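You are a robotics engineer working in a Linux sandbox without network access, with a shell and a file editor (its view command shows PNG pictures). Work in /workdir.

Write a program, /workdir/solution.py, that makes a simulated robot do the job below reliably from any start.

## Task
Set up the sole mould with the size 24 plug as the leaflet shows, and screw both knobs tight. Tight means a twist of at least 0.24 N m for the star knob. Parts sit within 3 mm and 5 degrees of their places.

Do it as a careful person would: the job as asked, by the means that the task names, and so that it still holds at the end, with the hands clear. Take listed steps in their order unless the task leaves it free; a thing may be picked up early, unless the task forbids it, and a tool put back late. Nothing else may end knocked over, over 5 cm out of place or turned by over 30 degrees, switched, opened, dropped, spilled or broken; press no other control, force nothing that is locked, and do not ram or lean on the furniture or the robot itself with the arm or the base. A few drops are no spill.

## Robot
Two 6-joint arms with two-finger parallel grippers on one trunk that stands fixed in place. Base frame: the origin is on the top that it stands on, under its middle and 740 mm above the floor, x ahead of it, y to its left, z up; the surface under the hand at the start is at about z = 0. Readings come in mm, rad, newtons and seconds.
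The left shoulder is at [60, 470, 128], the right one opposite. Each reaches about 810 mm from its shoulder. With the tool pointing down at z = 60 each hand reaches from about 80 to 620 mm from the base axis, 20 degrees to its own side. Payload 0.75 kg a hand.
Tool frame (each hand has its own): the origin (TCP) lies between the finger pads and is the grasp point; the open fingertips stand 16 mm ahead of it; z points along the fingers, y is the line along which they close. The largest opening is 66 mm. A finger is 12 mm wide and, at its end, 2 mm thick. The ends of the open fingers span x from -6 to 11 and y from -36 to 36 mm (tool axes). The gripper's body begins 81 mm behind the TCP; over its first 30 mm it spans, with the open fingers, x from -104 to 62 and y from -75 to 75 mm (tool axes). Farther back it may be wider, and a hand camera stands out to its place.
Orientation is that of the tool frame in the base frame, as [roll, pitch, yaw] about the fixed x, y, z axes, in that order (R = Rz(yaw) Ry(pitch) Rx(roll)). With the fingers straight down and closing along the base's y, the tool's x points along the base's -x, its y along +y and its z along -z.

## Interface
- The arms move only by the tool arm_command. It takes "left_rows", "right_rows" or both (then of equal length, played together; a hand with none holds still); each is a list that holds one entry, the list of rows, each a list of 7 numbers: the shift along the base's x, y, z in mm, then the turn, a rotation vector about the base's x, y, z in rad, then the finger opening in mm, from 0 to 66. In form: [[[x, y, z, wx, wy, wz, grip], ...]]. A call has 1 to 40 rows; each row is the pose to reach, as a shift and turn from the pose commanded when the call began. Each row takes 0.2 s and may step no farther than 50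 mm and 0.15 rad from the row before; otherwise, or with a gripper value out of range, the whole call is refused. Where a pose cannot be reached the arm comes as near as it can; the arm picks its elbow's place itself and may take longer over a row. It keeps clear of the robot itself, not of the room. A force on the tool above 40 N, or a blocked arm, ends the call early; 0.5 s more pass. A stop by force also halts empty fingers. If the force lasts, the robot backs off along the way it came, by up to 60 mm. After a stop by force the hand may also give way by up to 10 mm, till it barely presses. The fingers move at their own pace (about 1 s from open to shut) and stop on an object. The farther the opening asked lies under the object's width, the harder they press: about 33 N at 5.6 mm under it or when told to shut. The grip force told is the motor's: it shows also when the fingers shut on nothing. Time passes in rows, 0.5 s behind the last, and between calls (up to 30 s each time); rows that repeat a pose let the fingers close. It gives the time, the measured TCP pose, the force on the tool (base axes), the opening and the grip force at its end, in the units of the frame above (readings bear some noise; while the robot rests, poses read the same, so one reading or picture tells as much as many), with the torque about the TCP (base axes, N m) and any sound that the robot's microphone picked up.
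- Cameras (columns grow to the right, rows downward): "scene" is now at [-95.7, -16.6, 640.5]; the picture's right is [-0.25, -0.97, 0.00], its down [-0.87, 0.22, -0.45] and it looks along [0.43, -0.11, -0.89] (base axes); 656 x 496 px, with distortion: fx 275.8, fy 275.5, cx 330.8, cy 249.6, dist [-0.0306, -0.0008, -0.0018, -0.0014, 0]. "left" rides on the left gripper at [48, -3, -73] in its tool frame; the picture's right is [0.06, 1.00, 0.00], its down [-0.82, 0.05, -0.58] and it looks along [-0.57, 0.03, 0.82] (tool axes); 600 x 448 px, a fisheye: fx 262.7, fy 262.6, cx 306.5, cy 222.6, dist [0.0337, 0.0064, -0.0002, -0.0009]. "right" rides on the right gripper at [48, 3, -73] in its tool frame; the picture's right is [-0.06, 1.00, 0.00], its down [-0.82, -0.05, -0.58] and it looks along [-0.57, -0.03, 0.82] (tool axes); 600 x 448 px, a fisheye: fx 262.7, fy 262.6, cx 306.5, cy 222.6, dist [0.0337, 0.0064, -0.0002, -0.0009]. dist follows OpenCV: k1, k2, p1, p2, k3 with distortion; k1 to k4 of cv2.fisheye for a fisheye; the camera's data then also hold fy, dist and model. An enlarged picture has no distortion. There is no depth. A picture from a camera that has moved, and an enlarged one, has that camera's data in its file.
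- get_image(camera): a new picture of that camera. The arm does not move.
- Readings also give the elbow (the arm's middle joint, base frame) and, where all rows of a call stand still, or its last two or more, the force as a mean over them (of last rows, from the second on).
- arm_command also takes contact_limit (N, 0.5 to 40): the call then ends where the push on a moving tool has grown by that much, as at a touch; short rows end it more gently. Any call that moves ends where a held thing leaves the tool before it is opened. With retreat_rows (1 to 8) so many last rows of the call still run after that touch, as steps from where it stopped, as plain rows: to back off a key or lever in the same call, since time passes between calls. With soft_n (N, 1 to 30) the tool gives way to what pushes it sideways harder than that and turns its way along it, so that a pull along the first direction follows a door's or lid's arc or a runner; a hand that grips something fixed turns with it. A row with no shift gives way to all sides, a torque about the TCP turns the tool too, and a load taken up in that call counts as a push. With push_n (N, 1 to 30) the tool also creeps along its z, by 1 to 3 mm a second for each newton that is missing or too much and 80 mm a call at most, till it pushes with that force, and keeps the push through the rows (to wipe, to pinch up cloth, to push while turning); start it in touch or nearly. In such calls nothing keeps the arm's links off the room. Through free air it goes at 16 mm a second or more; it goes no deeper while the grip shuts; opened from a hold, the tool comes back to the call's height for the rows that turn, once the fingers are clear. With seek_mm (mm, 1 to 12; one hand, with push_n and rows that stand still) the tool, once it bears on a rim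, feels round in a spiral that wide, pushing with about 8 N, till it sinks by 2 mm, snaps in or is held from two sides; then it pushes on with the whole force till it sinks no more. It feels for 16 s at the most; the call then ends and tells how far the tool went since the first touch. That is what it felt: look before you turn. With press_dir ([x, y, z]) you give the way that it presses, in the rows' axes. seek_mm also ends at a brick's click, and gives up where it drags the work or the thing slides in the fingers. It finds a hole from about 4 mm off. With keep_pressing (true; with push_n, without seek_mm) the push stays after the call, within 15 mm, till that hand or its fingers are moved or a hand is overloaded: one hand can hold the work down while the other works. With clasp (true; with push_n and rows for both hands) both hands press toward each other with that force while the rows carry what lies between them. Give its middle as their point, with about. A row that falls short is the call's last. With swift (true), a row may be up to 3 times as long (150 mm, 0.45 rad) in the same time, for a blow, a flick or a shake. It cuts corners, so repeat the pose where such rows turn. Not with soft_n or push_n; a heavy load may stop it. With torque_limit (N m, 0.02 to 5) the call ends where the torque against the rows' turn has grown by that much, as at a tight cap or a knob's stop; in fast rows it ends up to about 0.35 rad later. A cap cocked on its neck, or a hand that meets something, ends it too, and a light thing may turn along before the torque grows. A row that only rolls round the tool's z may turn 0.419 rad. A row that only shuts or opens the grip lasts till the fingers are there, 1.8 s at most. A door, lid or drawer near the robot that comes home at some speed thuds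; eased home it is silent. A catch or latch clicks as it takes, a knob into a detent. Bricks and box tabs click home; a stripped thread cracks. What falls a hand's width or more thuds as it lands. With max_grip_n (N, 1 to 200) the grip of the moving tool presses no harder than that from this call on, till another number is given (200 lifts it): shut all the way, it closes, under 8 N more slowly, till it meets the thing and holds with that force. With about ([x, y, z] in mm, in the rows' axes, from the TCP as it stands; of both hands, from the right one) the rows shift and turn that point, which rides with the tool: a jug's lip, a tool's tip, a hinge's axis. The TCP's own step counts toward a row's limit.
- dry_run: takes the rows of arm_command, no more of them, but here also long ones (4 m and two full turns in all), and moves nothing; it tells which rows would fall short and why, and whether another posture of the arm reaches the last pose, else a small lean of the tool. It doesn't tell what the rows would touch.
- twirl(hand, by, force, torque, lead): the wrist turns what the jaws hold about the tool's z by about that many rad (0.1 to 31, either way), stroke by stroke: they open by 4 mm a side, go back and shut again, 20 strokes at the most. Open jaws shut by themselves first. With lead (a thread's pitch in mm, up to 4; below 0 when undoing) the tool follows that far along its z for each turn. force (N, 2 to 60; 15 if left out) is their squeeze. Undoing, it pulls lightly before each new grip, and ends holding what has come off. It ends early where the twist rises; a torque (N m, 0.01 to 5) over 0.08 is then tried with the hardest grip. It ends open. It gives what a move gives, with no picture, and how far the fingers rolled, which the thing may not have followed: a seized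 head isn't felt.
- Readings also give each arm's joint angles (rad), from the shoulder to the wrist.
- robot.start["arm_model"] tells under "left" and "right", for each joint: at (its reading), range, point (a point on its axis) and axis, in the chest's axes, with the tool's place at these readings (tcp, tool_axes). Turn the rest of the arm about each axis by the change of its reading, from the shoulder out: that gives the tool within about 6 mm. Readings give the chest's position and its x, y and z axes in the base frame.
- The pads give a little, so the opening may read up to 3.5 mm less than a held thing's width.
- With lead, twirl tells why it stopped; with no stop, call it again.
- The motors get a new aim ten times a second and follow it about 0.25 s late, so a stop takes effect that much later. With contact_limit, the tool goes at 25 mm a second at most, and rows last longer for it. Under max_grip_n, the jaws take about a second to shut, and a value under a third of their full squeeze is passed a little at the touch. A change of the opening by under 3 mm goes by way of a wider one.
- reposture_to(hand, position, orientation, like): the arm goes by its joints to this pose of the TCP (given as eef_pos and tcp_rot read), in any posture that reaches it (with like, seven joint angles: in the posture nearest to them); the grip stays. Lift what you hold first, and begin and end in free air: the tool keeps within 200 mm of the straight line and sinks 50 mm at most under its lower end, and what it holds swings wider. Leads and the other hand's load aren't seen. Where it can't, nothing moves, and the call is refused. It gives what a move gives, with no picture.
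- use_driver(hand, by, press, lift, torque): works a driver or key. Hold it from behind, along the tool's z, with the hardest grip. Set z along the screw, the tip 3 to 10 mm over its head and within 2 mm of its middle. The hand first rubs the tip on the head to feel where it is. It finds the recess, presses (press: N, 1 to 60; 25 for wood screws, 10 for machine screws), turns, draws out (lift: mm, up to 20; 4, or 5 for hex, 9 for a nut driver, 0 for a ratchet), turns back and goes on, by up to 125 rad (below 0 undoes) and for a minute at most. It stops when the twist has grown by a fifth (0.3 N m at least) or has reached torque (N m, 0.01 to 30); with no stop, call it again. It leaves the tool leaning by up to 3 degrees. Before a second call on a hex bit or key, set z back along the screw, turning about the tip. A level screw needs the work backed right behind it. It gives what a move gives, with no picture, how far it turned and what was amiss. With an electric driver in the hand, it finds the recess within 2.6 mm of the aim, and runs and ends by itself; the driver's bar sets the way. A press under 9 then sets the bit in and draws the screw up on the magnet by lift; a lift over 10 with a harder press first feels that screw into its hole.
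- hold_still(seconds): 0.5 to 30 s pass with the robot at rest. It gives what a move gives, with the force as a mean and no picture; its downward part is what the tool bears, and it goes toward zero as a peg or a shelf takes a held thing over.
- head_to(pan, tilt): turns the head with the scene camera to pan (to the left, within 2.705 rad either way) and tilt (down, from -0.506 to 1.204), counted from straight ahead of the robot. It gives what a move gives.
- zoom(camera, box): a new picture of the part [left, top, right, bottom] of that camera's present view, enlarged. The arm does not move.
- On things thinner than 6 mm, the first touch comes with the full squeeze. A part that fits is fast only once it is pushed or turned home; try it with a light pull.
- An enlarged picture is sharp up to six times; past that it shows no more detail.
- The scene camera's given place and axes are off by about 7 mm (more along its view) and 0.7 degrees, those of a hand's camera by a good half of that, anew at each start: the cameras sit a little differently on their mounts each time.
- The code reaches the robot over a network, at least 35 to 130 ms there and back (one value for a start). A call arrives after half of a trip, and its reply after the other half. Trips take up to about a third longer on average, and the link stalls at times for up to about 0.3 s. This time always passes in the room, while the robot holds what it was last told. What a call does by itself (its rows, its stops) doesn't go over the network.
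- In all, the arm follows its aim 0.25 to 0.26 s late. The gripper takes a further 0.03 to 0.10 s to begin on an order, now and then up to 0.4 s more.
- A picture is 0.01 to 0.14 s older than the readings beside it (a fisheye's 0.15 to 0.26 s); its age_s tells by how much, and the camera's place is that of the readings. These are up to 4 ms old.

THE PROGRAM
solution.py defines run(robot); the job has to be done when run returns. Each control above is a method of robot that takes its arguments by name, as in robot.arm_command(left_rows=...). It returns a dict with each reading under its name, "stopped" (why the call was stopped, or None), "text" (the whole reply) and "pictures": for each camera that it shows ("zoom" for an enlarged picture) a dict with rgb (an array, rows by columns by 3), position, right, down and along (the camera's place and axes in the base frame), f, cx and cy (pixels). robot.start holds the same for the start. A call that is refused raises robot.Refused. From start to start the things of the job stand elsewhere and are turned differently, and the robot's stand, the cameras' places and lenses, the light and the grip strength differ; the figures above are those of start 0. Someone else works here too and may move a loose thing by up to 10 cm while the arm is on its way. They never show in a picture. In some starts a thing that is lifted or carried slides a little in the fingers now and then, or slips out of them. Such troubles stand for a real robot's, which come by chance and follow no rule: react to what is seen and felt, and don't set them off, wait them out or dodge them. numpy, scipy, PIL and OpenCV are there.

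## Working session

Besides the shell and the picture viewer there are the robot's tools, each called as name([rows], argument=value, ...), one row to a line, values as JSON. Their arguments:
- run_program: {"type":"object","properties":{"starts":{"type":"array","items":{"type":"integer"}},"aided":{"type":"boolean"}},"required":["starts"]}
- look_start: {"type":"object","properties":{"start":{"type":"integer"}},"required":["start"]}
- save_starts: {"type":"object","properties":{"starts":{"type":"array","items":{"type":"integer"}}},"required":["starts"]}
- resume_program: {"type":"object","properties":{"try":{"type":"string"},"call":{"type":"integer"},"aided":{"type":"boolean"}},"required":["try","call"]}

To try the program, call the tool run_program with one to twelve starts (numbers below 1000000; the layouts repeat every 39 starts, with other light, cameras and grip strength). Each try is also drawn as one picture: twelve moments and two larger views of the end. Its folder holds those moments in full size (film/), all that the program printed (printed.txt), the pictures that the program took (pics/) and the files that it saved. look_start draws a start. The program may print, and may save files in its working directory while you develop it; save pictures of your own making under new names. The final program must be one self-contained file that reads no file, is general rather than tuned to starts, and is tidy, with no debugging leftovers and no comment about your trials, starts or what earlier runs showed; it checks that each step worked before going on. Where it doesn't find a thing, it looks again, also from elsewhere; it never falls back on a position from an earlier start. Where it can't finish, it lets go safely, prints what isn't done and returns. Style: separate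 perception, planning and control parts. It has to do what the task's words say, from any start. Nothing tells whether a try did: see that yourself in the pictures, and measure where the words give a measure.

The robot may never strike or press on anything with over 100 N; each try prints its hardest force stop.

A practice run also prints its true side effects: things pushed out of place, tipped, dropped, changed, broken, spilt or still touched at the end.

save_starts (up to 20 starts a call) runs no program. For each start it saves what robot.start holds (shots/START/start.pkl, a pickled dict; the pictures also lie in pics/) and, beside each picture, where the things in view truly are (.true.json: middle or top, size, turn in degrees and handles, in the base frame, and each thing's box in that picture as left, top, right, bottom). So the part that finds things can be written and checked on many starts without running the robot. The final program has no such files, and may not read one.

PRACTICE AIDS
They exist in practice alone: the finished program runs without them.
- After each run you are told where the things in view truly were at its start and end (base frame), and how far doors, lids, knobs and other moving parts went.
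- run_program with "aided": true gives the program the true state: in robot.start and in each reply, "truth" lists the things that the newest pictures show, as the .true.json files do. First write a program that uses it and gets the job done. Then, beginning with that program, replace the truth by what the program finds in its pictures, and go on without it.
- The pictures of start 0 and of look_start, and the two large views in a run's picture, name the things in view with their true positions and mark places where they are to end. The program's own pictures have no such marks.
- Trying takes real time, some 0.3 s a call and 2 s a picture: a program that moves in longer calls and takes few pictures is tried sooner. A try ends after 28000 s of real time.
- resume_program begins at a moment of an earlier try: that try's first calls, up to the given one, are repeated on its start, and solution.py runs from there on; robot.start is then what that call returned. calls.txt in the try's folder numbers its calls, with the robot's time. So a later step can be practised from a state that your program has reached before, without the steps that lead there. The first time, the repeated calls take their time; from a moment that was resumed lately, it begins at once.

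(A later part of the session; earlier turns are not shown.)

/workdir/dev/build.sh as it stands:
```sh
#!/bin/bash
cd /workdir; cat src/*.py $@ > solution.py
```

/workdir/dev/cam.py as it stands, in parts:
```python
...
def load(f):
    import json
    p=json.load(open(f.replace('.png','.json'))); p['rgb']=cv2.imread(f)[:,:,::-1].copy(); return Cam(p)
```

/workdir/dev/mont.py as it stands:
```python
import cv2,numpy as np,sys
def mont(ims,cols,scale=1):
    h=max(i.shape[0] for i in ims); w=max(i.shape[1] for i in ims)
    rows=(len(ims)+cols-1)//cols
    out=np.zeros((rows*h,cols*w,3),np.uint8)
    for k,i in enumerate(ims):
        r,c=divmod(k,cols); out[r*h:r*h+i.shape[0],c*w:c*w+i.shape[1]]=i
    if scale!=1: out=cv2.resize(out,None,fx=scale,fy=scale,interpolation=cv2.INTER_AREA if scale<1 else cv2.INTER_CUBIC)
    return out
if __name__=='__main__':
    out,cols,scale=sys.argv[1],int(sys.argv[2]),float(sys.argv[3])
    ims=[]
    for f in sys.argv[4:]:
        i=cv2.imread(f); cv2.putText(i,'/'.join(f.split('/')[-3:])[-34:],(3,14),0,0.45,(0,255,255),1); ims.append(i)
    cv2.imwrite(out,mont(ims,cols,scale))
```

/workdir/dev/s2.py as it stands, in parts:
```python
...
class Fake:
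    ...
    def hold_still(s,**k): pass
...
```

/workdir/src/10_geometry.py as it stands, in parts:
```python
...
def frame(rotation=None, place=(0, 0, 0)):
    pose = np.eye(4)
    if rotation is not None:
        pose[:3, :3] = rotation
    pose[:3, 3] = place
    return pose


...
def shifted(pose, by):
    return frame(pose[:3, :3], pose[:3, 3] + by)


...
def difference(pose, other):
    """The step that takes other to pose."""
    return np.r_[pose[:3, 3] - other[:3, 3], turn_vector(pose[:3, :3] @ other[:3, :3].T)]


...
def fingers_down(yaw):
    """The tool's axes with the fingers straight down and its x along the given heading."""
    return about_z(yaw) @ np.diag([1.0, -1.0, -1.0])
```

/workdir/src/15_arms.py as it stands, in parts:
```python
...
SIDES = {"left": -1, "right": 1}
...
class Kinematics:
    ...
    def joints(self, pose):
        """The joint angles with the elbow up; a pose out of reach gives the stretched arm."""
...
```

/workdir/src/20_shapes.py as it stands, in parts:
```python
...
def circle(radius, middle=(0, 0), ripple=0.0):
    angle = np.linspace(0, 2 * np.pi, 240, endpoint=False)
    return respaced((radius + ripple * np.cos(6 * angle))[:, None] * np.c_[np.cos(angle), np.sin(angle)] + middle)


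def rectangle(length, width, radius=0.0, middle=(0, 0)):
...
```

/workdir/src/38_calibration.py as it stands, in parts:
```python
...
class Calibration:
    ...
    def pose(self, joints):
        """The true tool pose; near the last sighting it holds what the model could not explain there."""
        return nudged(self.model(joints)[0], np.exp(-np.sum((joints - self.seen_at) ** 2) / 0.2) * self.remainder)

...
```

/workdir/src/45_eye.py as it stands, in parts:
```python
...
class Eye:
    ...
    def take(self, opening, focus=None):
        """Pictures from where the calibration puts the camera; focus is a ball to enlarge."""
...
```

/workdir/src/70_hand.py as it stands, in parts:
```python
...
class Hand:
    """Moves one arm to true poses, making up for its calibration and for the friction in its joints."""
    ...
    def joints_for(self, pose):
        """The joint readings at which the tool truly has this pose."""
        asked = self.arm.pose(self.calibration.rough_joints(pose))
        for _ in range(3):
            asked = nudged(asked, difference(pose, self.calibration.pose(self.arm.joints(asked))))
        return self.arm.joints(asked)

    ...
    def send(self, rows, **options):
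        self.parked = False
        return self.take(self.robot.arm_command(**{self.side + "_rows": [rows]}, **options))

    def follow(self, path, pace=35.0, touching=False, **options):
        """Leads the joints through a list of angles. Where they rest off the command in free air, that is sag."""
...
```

run_program(starts=[11], aided=true)

```text
start 11: the program crashed; ended at 210 s after 191 calls; force stops 1, the hardest at 41 N; side effects: mould waist is still touched; mould plug24 is still touched; picture: runs/014_start11/film.png
truly, at the start (base frame, mm): heel insert middle [402.0, 225.0, 8.0], turned 45.0 degrees; waist insert middle [171.0, 2.0, 8.0], turned -136.0 degrees; toe insert middle [213.0, 229.0, 8.0], turned -121.0 degrees; size plug middle [99.0, 28.0, 8.0], turned -67.0 degrees; ring plate middle [356.0, 448.0, 7.0], turned -29.0 degrees; top plate middle [403.0, -266.0, 22.0], turned -1.0 degrees; star knob middle [115.0, -196.0, 14.0], turned -35.0 degrees; star knob middle [279.0, -148.0, 14.0], turned -96.0 degrees; sealed wax tin middle [595.0, -370.0, 30.0], turned -78.0 degrees; size plug middle [260.0, -310.0, 8.0], turned -90.0 degrees; size plug middle [205.0, -280.0, 8.0], turned -90.0 degrees
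truly, at the end (base frame, mm): heel insert middle [315.0, 85.0, 26.0], turned -90.0 degrees; waist insert middle [314.0, 36.0, 34.0], turned -89.0 degrees; toe insert middle [314.0, -14.0, 26.0], turned -90.0 degrees; size plug middle [315.0, 41.0, 49.0], turned -90.0 degrees; ring plate middle [356.0, 448.0, 7.0], turned -29.0 degrees; top plate middle [403.0, -266.0, 22.0], turned -1.0 degrees; star knob middle [115.0, -196.0, 14.0], turned -35.0 degrees; star knob middle [279.0, -148.0, 14.0], turned -96.0 degrees; mould leaflet middle [584.0, 30.0, 133.0], turned -90.0 degrees; size plug middle [205.0, -280.0, 8.0], turned -90.0 degrees; size plug middle [260.0, -310.0, 8.0], turned -90.0 degrees; sealed wax tin middle [595.0, -370.0, 30.0], turned -78.0 degrees
-1.   2.2 14.2] lead [  5.  23.  19.  -4. -18. -12.]
  settle 1 [-0.1 -0.  -0.1  0.  -0.   0. ] top 0.80/127 mould 0.77/210 knob 0.97/58 plug 0.97/30 plug 0.91/29 plug 0.90/29 heel 0.90/83 toe 0.70/87 waist 0.44/112
RESULT [0. 0. 0. 0. 0. 0.]
MOVE plug left 0.2868603515625 0.15 True
  settle 1 [-0.3  0.1  0.4  0.   0.2  0.2] mould 0.67/164 plug 0.97/38 heel 0.97/46 waist 0.65/33
  home_in 2 [ 2.  -0.8  1.5 -0.1 -0.3  0.4]
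  settle 1 [0.  0.1 0.1 0.1 0.2 0.1] mould 0.77/153 plug 0.90/62 heel 0.96/45 waist 0.62/34
  home_in 1 [ 1.2 -0.7 -0.  -0.1 -0.2  0.2]
  home_in 1 [-0.4  0.  -0.  -0.   0.   0.1]
  home_in 1 [-0.4 -0.5 -0.1 -0.1  0.1  0.1]
  gripped 16.5 17.8 27.8
  held 0.99 [ 1.1 -0.2 -0.3  0.2  0.6  0. ]
  settle 1 [-0.1  0.1  0.1  0.   0.1  0.1] mould 0.67/123 heel 0.99/29
  held 0.98 [ 0.4  0.  -0.5  0.4 -0.   0.1]
  settle 1 [ 0.3  0.4 -0.   0.1 -0.  -0. ] ring 0.96/62 top 0.95/45 mould 0.80/237 knob 0.94/55 heel 0.97/61 toe 0.71/71 waist 0.52/76
  home_in 1 [-2.  -0.3 -1.3  0.1 -0.4  0.3]
  held 0.98 [-0.   0.1  0.1 -0.4  0.3 -0.1]
  settle 1 [-0.5 -0.5  0.   0.1 -0.  -0.1] mould 0.85/199 knob 0.93/22 heel 0.98/63 toe 0.73/74 waist 0.52/76
  home_in 5 [-0.9  0.8 -3.7  0.4  0.3 -0.1]
  held 0.96 [-0.3 -0.2  0.2  0.3 -0.7  0. ]
  settle 1 [-0.3  0.3 -0.1  0.  -0.  -0.1] mould 0.85/193 knob 0.90/21 heel 0.98/60 toe 0.80/73 waist 0.50/105
Traceback (most recent call last):
  File "solution.py", line 1473, in run
    j.wake(m.hand);j.pick(m);j.seat(m)
                             ~~~~~~^^^
  File "solution.py", line 1451, in seat
    hand.home_in(shifted(goal, (rim + 2) * UP), 0.6, 1.5, tries=8, about=hand.held.pose)
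    ~~~~~~~~~~~~^^^^^^^^^^^^^^^^^^^^^^^^^^^^^^^^^^^^^^^^^^^^^^^^^^^^^^^^^^^^^^^^^^^^^^^^
  File "solution.py", line 1370, in home_in
    self.go(pose @ inverse(about))
    ~~~~~~~^^^^^^^^^^^^^^^^^^^^^^^
  File "solution.py", line 1361, in go
    self.follow(path, pace, **options)
    ~~~~~~~~~~~^^^^^^^^^^^^^^^^^^^^^^^
  File "solution.py", line 1348, in follow
    raise Setback(f"the {self.side} arm was stopped: {stopped}")
<run_path>.Setback: the left arm was stopped: stopped in row 2 (left hand): the force on the tool passed its limit at 41 N (the readings are from after the stop); the commanded pose is now the measured one
```

```bash
cd /workdir; cut -c1-150 runs/014_start11/printed.txt | head -120
```

```text
ring 1.54 [0.96 0.64]
top 1.45 [0.89 0.8 ]
mould 1.19 [0.89 0.67]
heel 1.42 [0.95]
toe 1.43 [0.98]
waist 1.52 [0.76]
knob 1.48 [0.96]
knob 1.44 [0.95]
plug 1.54 [0.83]
{23: (0.76, -63), 24: (0.96, -66), 25: (0.73, -69)}
plug 1.49 [0.92]
{23: (0.97, -90), 24: (0.75, -96), 25: (0.87, -90)}
plug 1.46 [0.92]
{23: (0.87, -90), 24: (0.72, -87), 25: (0.97, -90)}
tin 0.8 [0.67]
MOVE heel left 0.05706956856885448 0 True
mount left 0.98 [ 2.8  2.6 -2.9]
  settle 1 [-2.7  7.   0.2  0.9  0.2 -0.8] ring 0.93/32 top 0.87/89 mould 0.86/351 heel 0.98/45 toe 0.96/63 waist 0.94/86 plug 0.95/30
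  settle 1 [-2.1 -0.3 -0.4  0.1 -0.3 -0.1] ring 0.95/43 mould 0.84/426 heel 0.96/63 toe 0.97/77
  settle 1 [ 1.5 -0.5 -0.4 -0.1 -0.   0. ] top 0.83/75 mould 0.73/330 heel 0.91/26 toe 0.91/42 waist 0.94/97 knob 0.96/43 knob 0.91/57
  settle 1 [-0.9  2.4  0.5 -0.2  0.   0. ] ring 0.48/21 mould 0.82/298 heel 0.93/97 waist 0.85/64 plug 0.86/29
  home_in 2 [ 2.3 -1.   9.5 -0.7 -1.2  0. ]
  settle 1 [ 0.1 -0.2  0.3 -0.1 -0.1 -0. ] mould 0.80/319 heel 0.93/157 waist 0.86/52 knob 0.91/24 plug 0.87/29
  home_in 3 [ 0.9 -0.6  1.5 -0.2 -0.3 -0. ]
  home_in 2 [ 0.8 -1.3  2.5  0.  -0.3  0.1]
  home_in 1 [ 0.2  0.1 -0.5 -0.1 -0.1  0.1]
  gripped 47.5 48.8 27.8
  held 0.89 [-1.3  0.1  1.1  0.2 -0.2 -0.5]
  settle 1 [ 0.6  0.5  0.6  0.  -0.1  0. ] ring 0.48/21 mould 0.82/241 waist 0.85/64 plug 0.82/29
  ROUTE tight -29.0
  held 0.92 [-0.1  0.   0.1  0.  -0.2 -0.1]
  settle 1 [-1.  -0.3 -0.6  0.   0.1 -0. ] ring 0.95/259 mould 0.94/188 toe 0.94/23 waist 0.94/109 plug 0.95/30
  home_in 2 [ 1.5 -0.2 12.6 -1.1 -0.9 -0.2]
  held 0.88 [ 0.2 -0.  -0.2  0.   0.4 -0. ]
  settle 1 [-0.7 -0.6 -0.1  0.   0.  -0. ] ring 0.87/254 mould 0.91/171 toe 0.89/23 waist 0.91/46
  home_in 5 [ 0.2 -0.6 -0.3  0.1 -0.2  0.2]
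  held 0.84 [ 0.  -0.   0.1  0.1  0.1  0.1]
  settle 1 [-0.5 -0.4 -0.4  0.  -0.  -0. ] ring 0.88/255 mould 0.90/174 toe 0.95/20 waist 0.92/48
  home_in 5 [ 0.  -0.4  1.3  0.2  0.1  0.2]
before [-0.   0.4  8.5 -0.2 -0.1 -0.2] F [ 2.4 -6.3 -2. ] lead [ -1. -11.  -3.  -2.   2.  -0.]
down [-1.5  0.1 -0.   0.1 -0.1 -0.3] F [-0.3 -0.5  5.7] lead [-4. 17.  1.  0. -2.  5.]
down [-1.5  0.1 -0.   0.1 -0.1 -0.3] F [-1.8  2.9  6. ] lead [-7. 20. -1.  4. -8.  5.]
  held 0.83 [ 0.  -0.  -0.1 -0.2  0.  -0.1]
  settle 1 [-0.2  0.1  0.   0.   0.  -0. ] ring 0.88/254 mould 0.91/164 toe 0.95/22 waist 0.88/36
seen [ 0.1  0.8 -0.  -0.1  0.1 -0.1] F [-1.8  2.9  6. ] lead [-7. 20. -1.  4. -8.  5.]
  settle 1 [-0.3 -0.2 -0.1 -0.   0.  -0. ] ring 0.95/259 mould 0.95/235 toe 0.95/43 waist 0.95/102 plug 0.95/27 heel 0.92/97
RESULT [ 0.   0.7 -0.   0.   0.  -0.1]
MOVE toe left 0.005314401731471717 0 True
  ROUTE tight -29.0
  settle 1 [ 0.5 -1.  -0.2 -0.  -0.1  0.1] mould 0.94/80 toe 0.98/99 waist 0.95/80 plug 0.94/29
  home_in 1 [-0.4  1.4  2.6 -0.7  0.1  0.6]
  settle 1 [ 0.2  0.2 -0.1 -0.  -0.1  0. ] mould 0.91/47 toe 0.96/159 waist 0.86/93 plug 0.93/30
  home_in 3 [ 0.4  0.   1.2  0.  -0.2 -0.1]
  home_in 2 [-0.1 -0.1  0.4 -0.   0.2  0.1]
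  home_in 1 [-0.2  0.3 -0.2  0.   0.1  0.1]
  gripped 61.2 61.5 27.9
  held 0.92 [-1.   0.   0.2 -0.1 -0.  -0.9]
  settle 1 [-0. -0.  0.  0.  0. -0.] mould 0.94/50 waist 0.94/77 plug 0.94/29
  held 0.9 [ 0.1 -0.1  0.  -0.3  0.   0.2]
  settle 1 [ 2.1  0.3 -0.2  0.  -0.1  0. ] top 0.86/125 mould 0.83/173 waist 0.88/122 knob 0.96/70 plug 0.89/16 plug 0.90/29 plug 0.90/29 heel 0.87/51
  home_in 2 [-0.1 -1.1  7.4 -0.6 -0.2 -0.3]
  held 0.92 [ 0.2  0.1 -0.2  0.2  0.2 -0.1]
  settle 1 [ 0.9  0.  -0.1 -0.  -0.1 -0. ] top 0.85/140 mould 0.79/187 waist 0.91/108 knob 0.96/71 plug 0.88/29 plug 0.89/29 heel 0.86/92
  home_in 5 [ 0.9 -0.9  3.  -0.5 -0.2  0. ]
  held 0.93 [ 0.  -0.  -0.  -0.   0.1  0. ]
  settle 1 [ 0.4  0.2 -0.2  0.  -0.1  0. ] top 0.84/139 mould 0.82/186 waist 0.91/127 knob 0.95/71 plug 0.88/29 plug 0.90/29 heel 0.86/92
  home_in 3 [-0.   0.5 -0.7  0.1 -0.1  0.1]
before [ 0.  -0.5 10.5 -0.1  0.1 -0.1] F [ 2.2 -4.1 -3.8] lead [ -3. -15.   6.  -2.  -2.   3.]
down [ 0.9  0.4  0.5 -0.5 -0.2 -0. ] F [ 0.1 -0.5  2.4] lead [-1. 22. -7. -3. 10.  6.]
down [ 0.9  0.3  0.4 -0.3 -0.1 -0. ] F [-2.3  7.1  1.5] lead [ 3. 21. -9. -4.  4.  7.]
  held 0.91 [ 0.   0.   0.2 -0.3  0.3  0. ]
  settle 1 [ 0.5  0.3  0.3  0.  -0.  -0. ] top 0.84/138 mould 0.77/179 waist 0.91/107 knob 0.95/71 plug 0.91/29 plug 0.86/29 heel 0.85/91
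seen [ 0.   1.6  0.3  0.  -0.5 -0. ] F [-2.3  7.1  1.5] lead [ 3. 21. -9. -4.  4.  7.]
  settle 1 [ 0.2 -0.1 -0.2  0.  -0.1 -0. ] top 0.81/129 mould 0.80/207 waist 0.89/107 knob 0.96/62 plug 0.91/23 plug 0.92/29 plug 0.91/29 heel 0.91/51
RESULT [-0.2  2.2 -0.   0.  -0.  -0.2]
MOVE waist left 0.05595325469970703 0 True
  settle 1 [ 0.3 -0.5 -0.3 -0.1  0.1 -0.1] top 0.93/40 mould 0.91/142 waist 0.92/140 knob 0.97/35 knob 0.97/65 toe 0.94/37
  home_in 1 [-1.   1.8 -0.6  0.3 -0.6  0.5]
  settle 1 [ 0.5 -0.1 -0.1 -0.   0.1 -0. ] mould 0.97/125 waist 0.92/172 knob 0.97/39 knob 0.92/42
  home_in 3 [ 0.  -0.9  1.8 -0.1  0.1  0.1]
  home_in 1 [ 0.3 -0.9  0.3 -0.  -0.   0.1]
  home_in 5 [-0.1  0.1 -1.1 -0.2 -0.  -0. ]
  gripped 51.3 52.0 27.3
  held 0.8 [-1.   0.3  1.5  0.4 -0.3  0.2]
  settle 1 [ 0.2 -0.2 -0.3 -0.   0.1 -0. ] top 0.93/34 mould 0.92/146 knob 0.96/18 knob 0.94/64 toe 0.94/38
  held 0.87 [-2.1 -0.   0.3 -0.2  1.7 -2.4]
  settle 1 [-0.   0.3  0.3  0.1 -0.   0. ] top 0.80/119 mould 0.78/202 knob 0.96/57 plug 0.96/30 plug 0.91/29 plug 0.91/29 heel 0.98/83 toe 0.98/16
  home_in 2 [ 0.4 -0.7  5.5 -0.4 -0.2  0. ]
  held 0.95 [ 0.   0.  -0.1  0.   0.1  0.1]
  settle 1 [-0.1  0.4  0.1  0.  -0.   0. ] top 0.83/113 mould 0.76/167 knob 0.97/64 plug 0.95/30 plug 0.89/29 plug 0.82/29 heel 0.99/79 toe 0.99/61
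  home_in 5 [ 0.2 -0.2  2.2 -0.  -0.2  0. ]
  held 0.96 [-0.1 -0.   0.1  0.  -0.  -0. ]
  settle 1 [-0.1  0.1 -0.1 -0.   0.   0. ] top 0.82/114 mould 0.76/163 knob 0.96/64 plug 0.96/30 plug 0.89/29 plug 0.84/29 heel 0.99/78 toe 0.99/64
  home_in 4 [-0.4  0.2  1.3 -0.  -0.1 -0.2]
before [ 0.4 -0.2 16.4  0.   0.1  0.2] F [ 1.8 -1.2 -2.8] lead [ -1. -16.   1.   0.  -2.   3.]
down [ 1.9 -1.5  6.1 -0.4 -0.2  0.6] F [-0.9  1.2 13.9] lead [  2.  20.  17.  -1. -14.  -4.]
down [ 1.8 -1.6  6.1 -0.5 -0.2  0.6] F [-1.   2.2 14.2] lead [  5.  23.  19.  -4. -18. -12.]
  held 0.96 [ -5.5   0.   -2.4   0.  -24.6   0.1]
  settle 1 [ 0.1  0.4  0.3  0.  -0.   0. ] top 0.83/123 mould 0.75/151 knob 0.96/64 plug 0.94/18 plug 0.83/29 plug 0.90/29 heel 0.99/79 toe 0.98/67
seen [  0.9  -5.5   8.6 -25.    0.1   0.2] F [-1.   2.2 14.2] lead [  5.  23.  19.  -4. -18. -12.]
  settle 1 [-0.1 -0.  -0.1  0.  -0.   0. ] top 0.80/127 mould 0.77/210 knob 0.97/58 plug 0.97/30 plug 0.91/29 plug 0.90/29 heel 0.90/83 toe 0.70/87 wa
RESULT [0. 0. 0. 0. 0. 0.]
MOVE plug left 0.2868603515625 0.15 True
  settle 1 [-0.3  0.1  0.4  0.   0.2  0.2] mould 0.67/164 plug 0.97/38 heel 0.97/46 waist 0.65/33
  home_in 2 [ 2.  -0.8  1.5 -0.1 -0.3  0.4]
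  settle 1 [0.  0.1 0.1 0.1 0.2 0.1] mould 0.77/153 plug 0.90/62 heel 0.96/45 waist 0.62/34
  home_in 1 [ 1.2 -0.7 -0.  -0.1 -0.2  0.2]
  home_in 1 [-0.4  0.  -0.  -0.   0.   0.1]
  home_in 1 [-0.4 -0.5 -0.1 -0.1  0.1  0.1]
  gripped 16.5 17.8 27.8
  held 0.99 [ 1.1 -0.2 -0.3  0.2  0.6  0. ]
  settle 1 [-0.1  0.1  0.1  0.   0.1  0.1] mould 0.67/123 heel 0.99/29
  held 0.98 [ 0.4  0.  -0.5  0.4 -0.   0.1]
  settle 1 [ 0.3  0.4 -0.   0.1 -0.  -0. ] ring 0.96/62 top 0.95/45 mould 0.80/237 knob 0.94/55 heel 0.97/61 toe 0.71/71 waist 0.52/76
  home_in 1 [-2.  -0.3 -1.3  0.1 -0.4  0.3]
  held 0.98 [-0.   0.1  0.1 -0.4  0.3 -0.1]
  settle 1 [-0.5 -0.5  0.   0.1 -0.  -0.1] mould 0.85/199 knob 0.93/22 heel 0.98/63 toe 0.73/74 waist 0.52/76
  home_in 5 [-0.9  0.8 -3.7  0.4  0.3 -0.1]
  held 0.96 [-0.3 -0.2  0.2  0.3 -0.7  0. ]
  settle 1 [-0.3  0.3 -0.1  0.  -0.  -0.1] mould 0.85/193 knob 0.90/21 heel 0.98/60 toe 0.80/73 waist 0.50/105
```

```bash
cd /workdir; cat > dev/t3.py <<'E'
import pickle
def run(robot):
    rng=np.random.default_rng(0);out=[]
    for side in SIDES:
        h=Hand(robot,side);sg=SIDES[side]
        for r in (570,430,250):
            az=.5*sg;P=h.arm.shoulder*[1,1,0]+[r*np.cos(az),r*np.sin(az),110 if r<500 else 90];B=frame(fingers_down(np.pi*.8),P)
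            if r==570: P=h.arm.shoulder*[1,1,0]+[r*np.cos(1.2*sg),r*np.sin(1.2*sg),110];B=frame(fingers_down(np.pi*.8),P)
            h.follow([h.joints_for(shifted(B,[0,0,30]))])
            h.take(robot.reposture_to(hand=side,position=list(map(float,P)),orientation=list(map(float,Rotation.from_matrix(B[:3,:3]).as_euler('xyz')))))
            C=B;q0=h.arm.joints(B);A=np.array([.012,.03,.015,.012,.012,.015])
            out.append((side,r,'start',q0,h.joints,h.force))
            seq=[('ramp',A*k/8,1) for k in list(range(1,9))+list(range(7,-9,-1))+list(range(-7,1))]
            seq+=[('step',A*rng.uniform(-1,1,6),n) for n in (1,4) for k in range(10)]
            prev=q0
            for tag,d,n in seq:
                q=q0+d;rows=[[*map(float,difference(h.arm.pose(prev+(q-prev)*(k+1)/n),C)),66.] for k in range(n)]
                h.send(rows);C=h.arm.pose(q);prev=q;a=h.joints
                if tag=='step': h.take(robot.hold_still(seconds=1.))
                out.append((side,r,tag+str(n),q,a,h.force,h.joints))
        h.follow([h.joints_for(frame(fingers_down(np.pi),[290,-500*sg,300]))])
    pickle.dump(out,open('o.pkl','wb'))
E
dev/build.sh dev/t3.py
cat > dev/plot.py <<'E'
import cv2,numpy as np
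def plot(series,w=260,h=220,lim=None,title=''):
    im=np.full((h,w,3),255,np.uint8);P=np.concatenate([s for s,_,_ in series]);lo,hi=(P.min(0),P.max(0)) if lim is None else map(np.array,lim)
    f=lambda p:np.c_[10+(p[:,0]-lo[0])/(hi[0]-lo[0]+1e-9)*(w-20),h-10-(p[:,1]-lo[1])/(hi[1]-lo[1]+1e-9)*(h-30)].astype(np.int32)
    z=f(np.zeros((1,2)))[0];cv2.line(im,(int(z[0]),0),(int(z[0]),h),(200,200,200));cv2.line(im,(0,int(z[1])),(w,int(z[1])),(200,200,200))
    for s,c,line in series:
        if line: cv2.polylines(im,[f(s)],False,c,1,cv2.LINE_AA)
        for p in f(s): cv2.circle(im,tuple(map(int,p)),2,c,-1)
    cv2.putText(im,title+' x[%.0f,%.0f] y[%.0f,%.0f]'%(lo[0],hi[0],lo[1],hi[1]),(2,12),0,.38,(0,0,0));cv2.rectangle(im,(0,0),(w-1,h-1),(0,0,0));return im
E
cat > dev/t3a.py <<'E'
from lib import *
from plot import plot
o=pickle.load(open(sys.argv[1]+'/o.pkl','rb'));ims=[]
for side in SIDES:
    for r in (570,430,250):
        R=[x for x in o if x[:2]==(side,r)];q0=R[0][3]
        for j in range(6):
            S=[(np.array([[x[3][j]-q0[j],x[4][j]-q0[j]] for x in R if x[2] in t])*1000,c,l) for t,c,l in ((('start','ramp1'),(0,0,0),1),(('step1',),(0,0,255),0),(('step4',),(255,0,0),0))]
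            ims.append(plot(S,title=f'{side[0]}{r} j{j+1}'))
        print(side,r,'creep',np.abs([x[6]-x[4] for x in R if 'step' in x[2]]).max(0)*1000)
cv2.imwrite('tmp/m.png',mont(ims,6))
E
```

```text
(no output)
```

run_program(starts=[11], aided=true)

```text
start 11: the program ran to its end; ended at 529 s after 446 calls; force stops 0; side effects: none; picture: runs/015_start11/film.png
truly, at the start (base frame, mm): heel insert middle [402.0, 225.0, 8.0], turned 45.0 degrees; waist insert middle [171.0, 2.0, 8.0], turned -136.0 degrees; toe insert middle [213.0, 229.0, 8.0], turned -121.0 degrees; size plug middle [99.0, 28.0, 8.0], turned -67.0 degrees; ring plate middle [356.0, 448.0, 7.0], turned -29.0 degrees; top plate middle [403.0, -266.0, 22.0], turned -1.0 degrees; star knob middle [115.0, -196.0, 14.0], turned -35.0 degrees; star knob middle [279.0, -148.0, 14.0], turned -96.0 degrees; sealed wax tin middle [595.0, -370.0, 30.0], turned -78.0 degrees; size plug middle [260.0, -310.0, 8.0], turned -90.0 degrees; size plug middle [205.0, -280.0, 8.0], turned -90.0 degrees
truly, at the end (base frame, mm): heel insert middle [402.0, 225.0, 8.0], turned 45.0 degrees; waist insert middle [171.0, 2.0, 8.0], turned -136.0 degrees; toe insert middle [213.0, 229.0, 8.0], turned -121.0 degrees; size plug middle [99.0, 28.0, 8.0], turned -67.0 degrees; ring plate middle [356.0, 448.0, 7.0], turned -29.0 degrees; top plate middle [403.0, -266.0, 22.0], turned -1.0 degrees; star knob middle [115.0, -196.0, 14.0], turned -35.0 degrees; star knob middle [279.0, -148.0, 14.0], turned -96.0 degrees; size plug middle [260.0, -310.0, 8.0], turned -90.0 degrees; size plug middle [205.0, -280.0, 8.0], turned -90.0 degrees; sealed wax tin middle [595.0, -370.0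, 30.0], turned -78.0 degrees
```

```bash
cd /workdir; python3 dev/t3a.py runs/015_start11
```

```text
left 570 creep [ 1.45  4.66 11.56  2.75  7.4   2.16]
left 430 creep [2.14 4.22 2.66 2.44 4.16 1.84]
left 250 creep [5.22 2.06 2.68 3.4  3.18 5.81]
right 570 creep [ 1.23  6.01 12.14  4.04  6.3   4.12]
right 430 creep [1.16 2.44 3.63 2.4  3.29 3.19]
right 250 creep [1.49 3.98 2.6  1.9  1.47 3.36]
```

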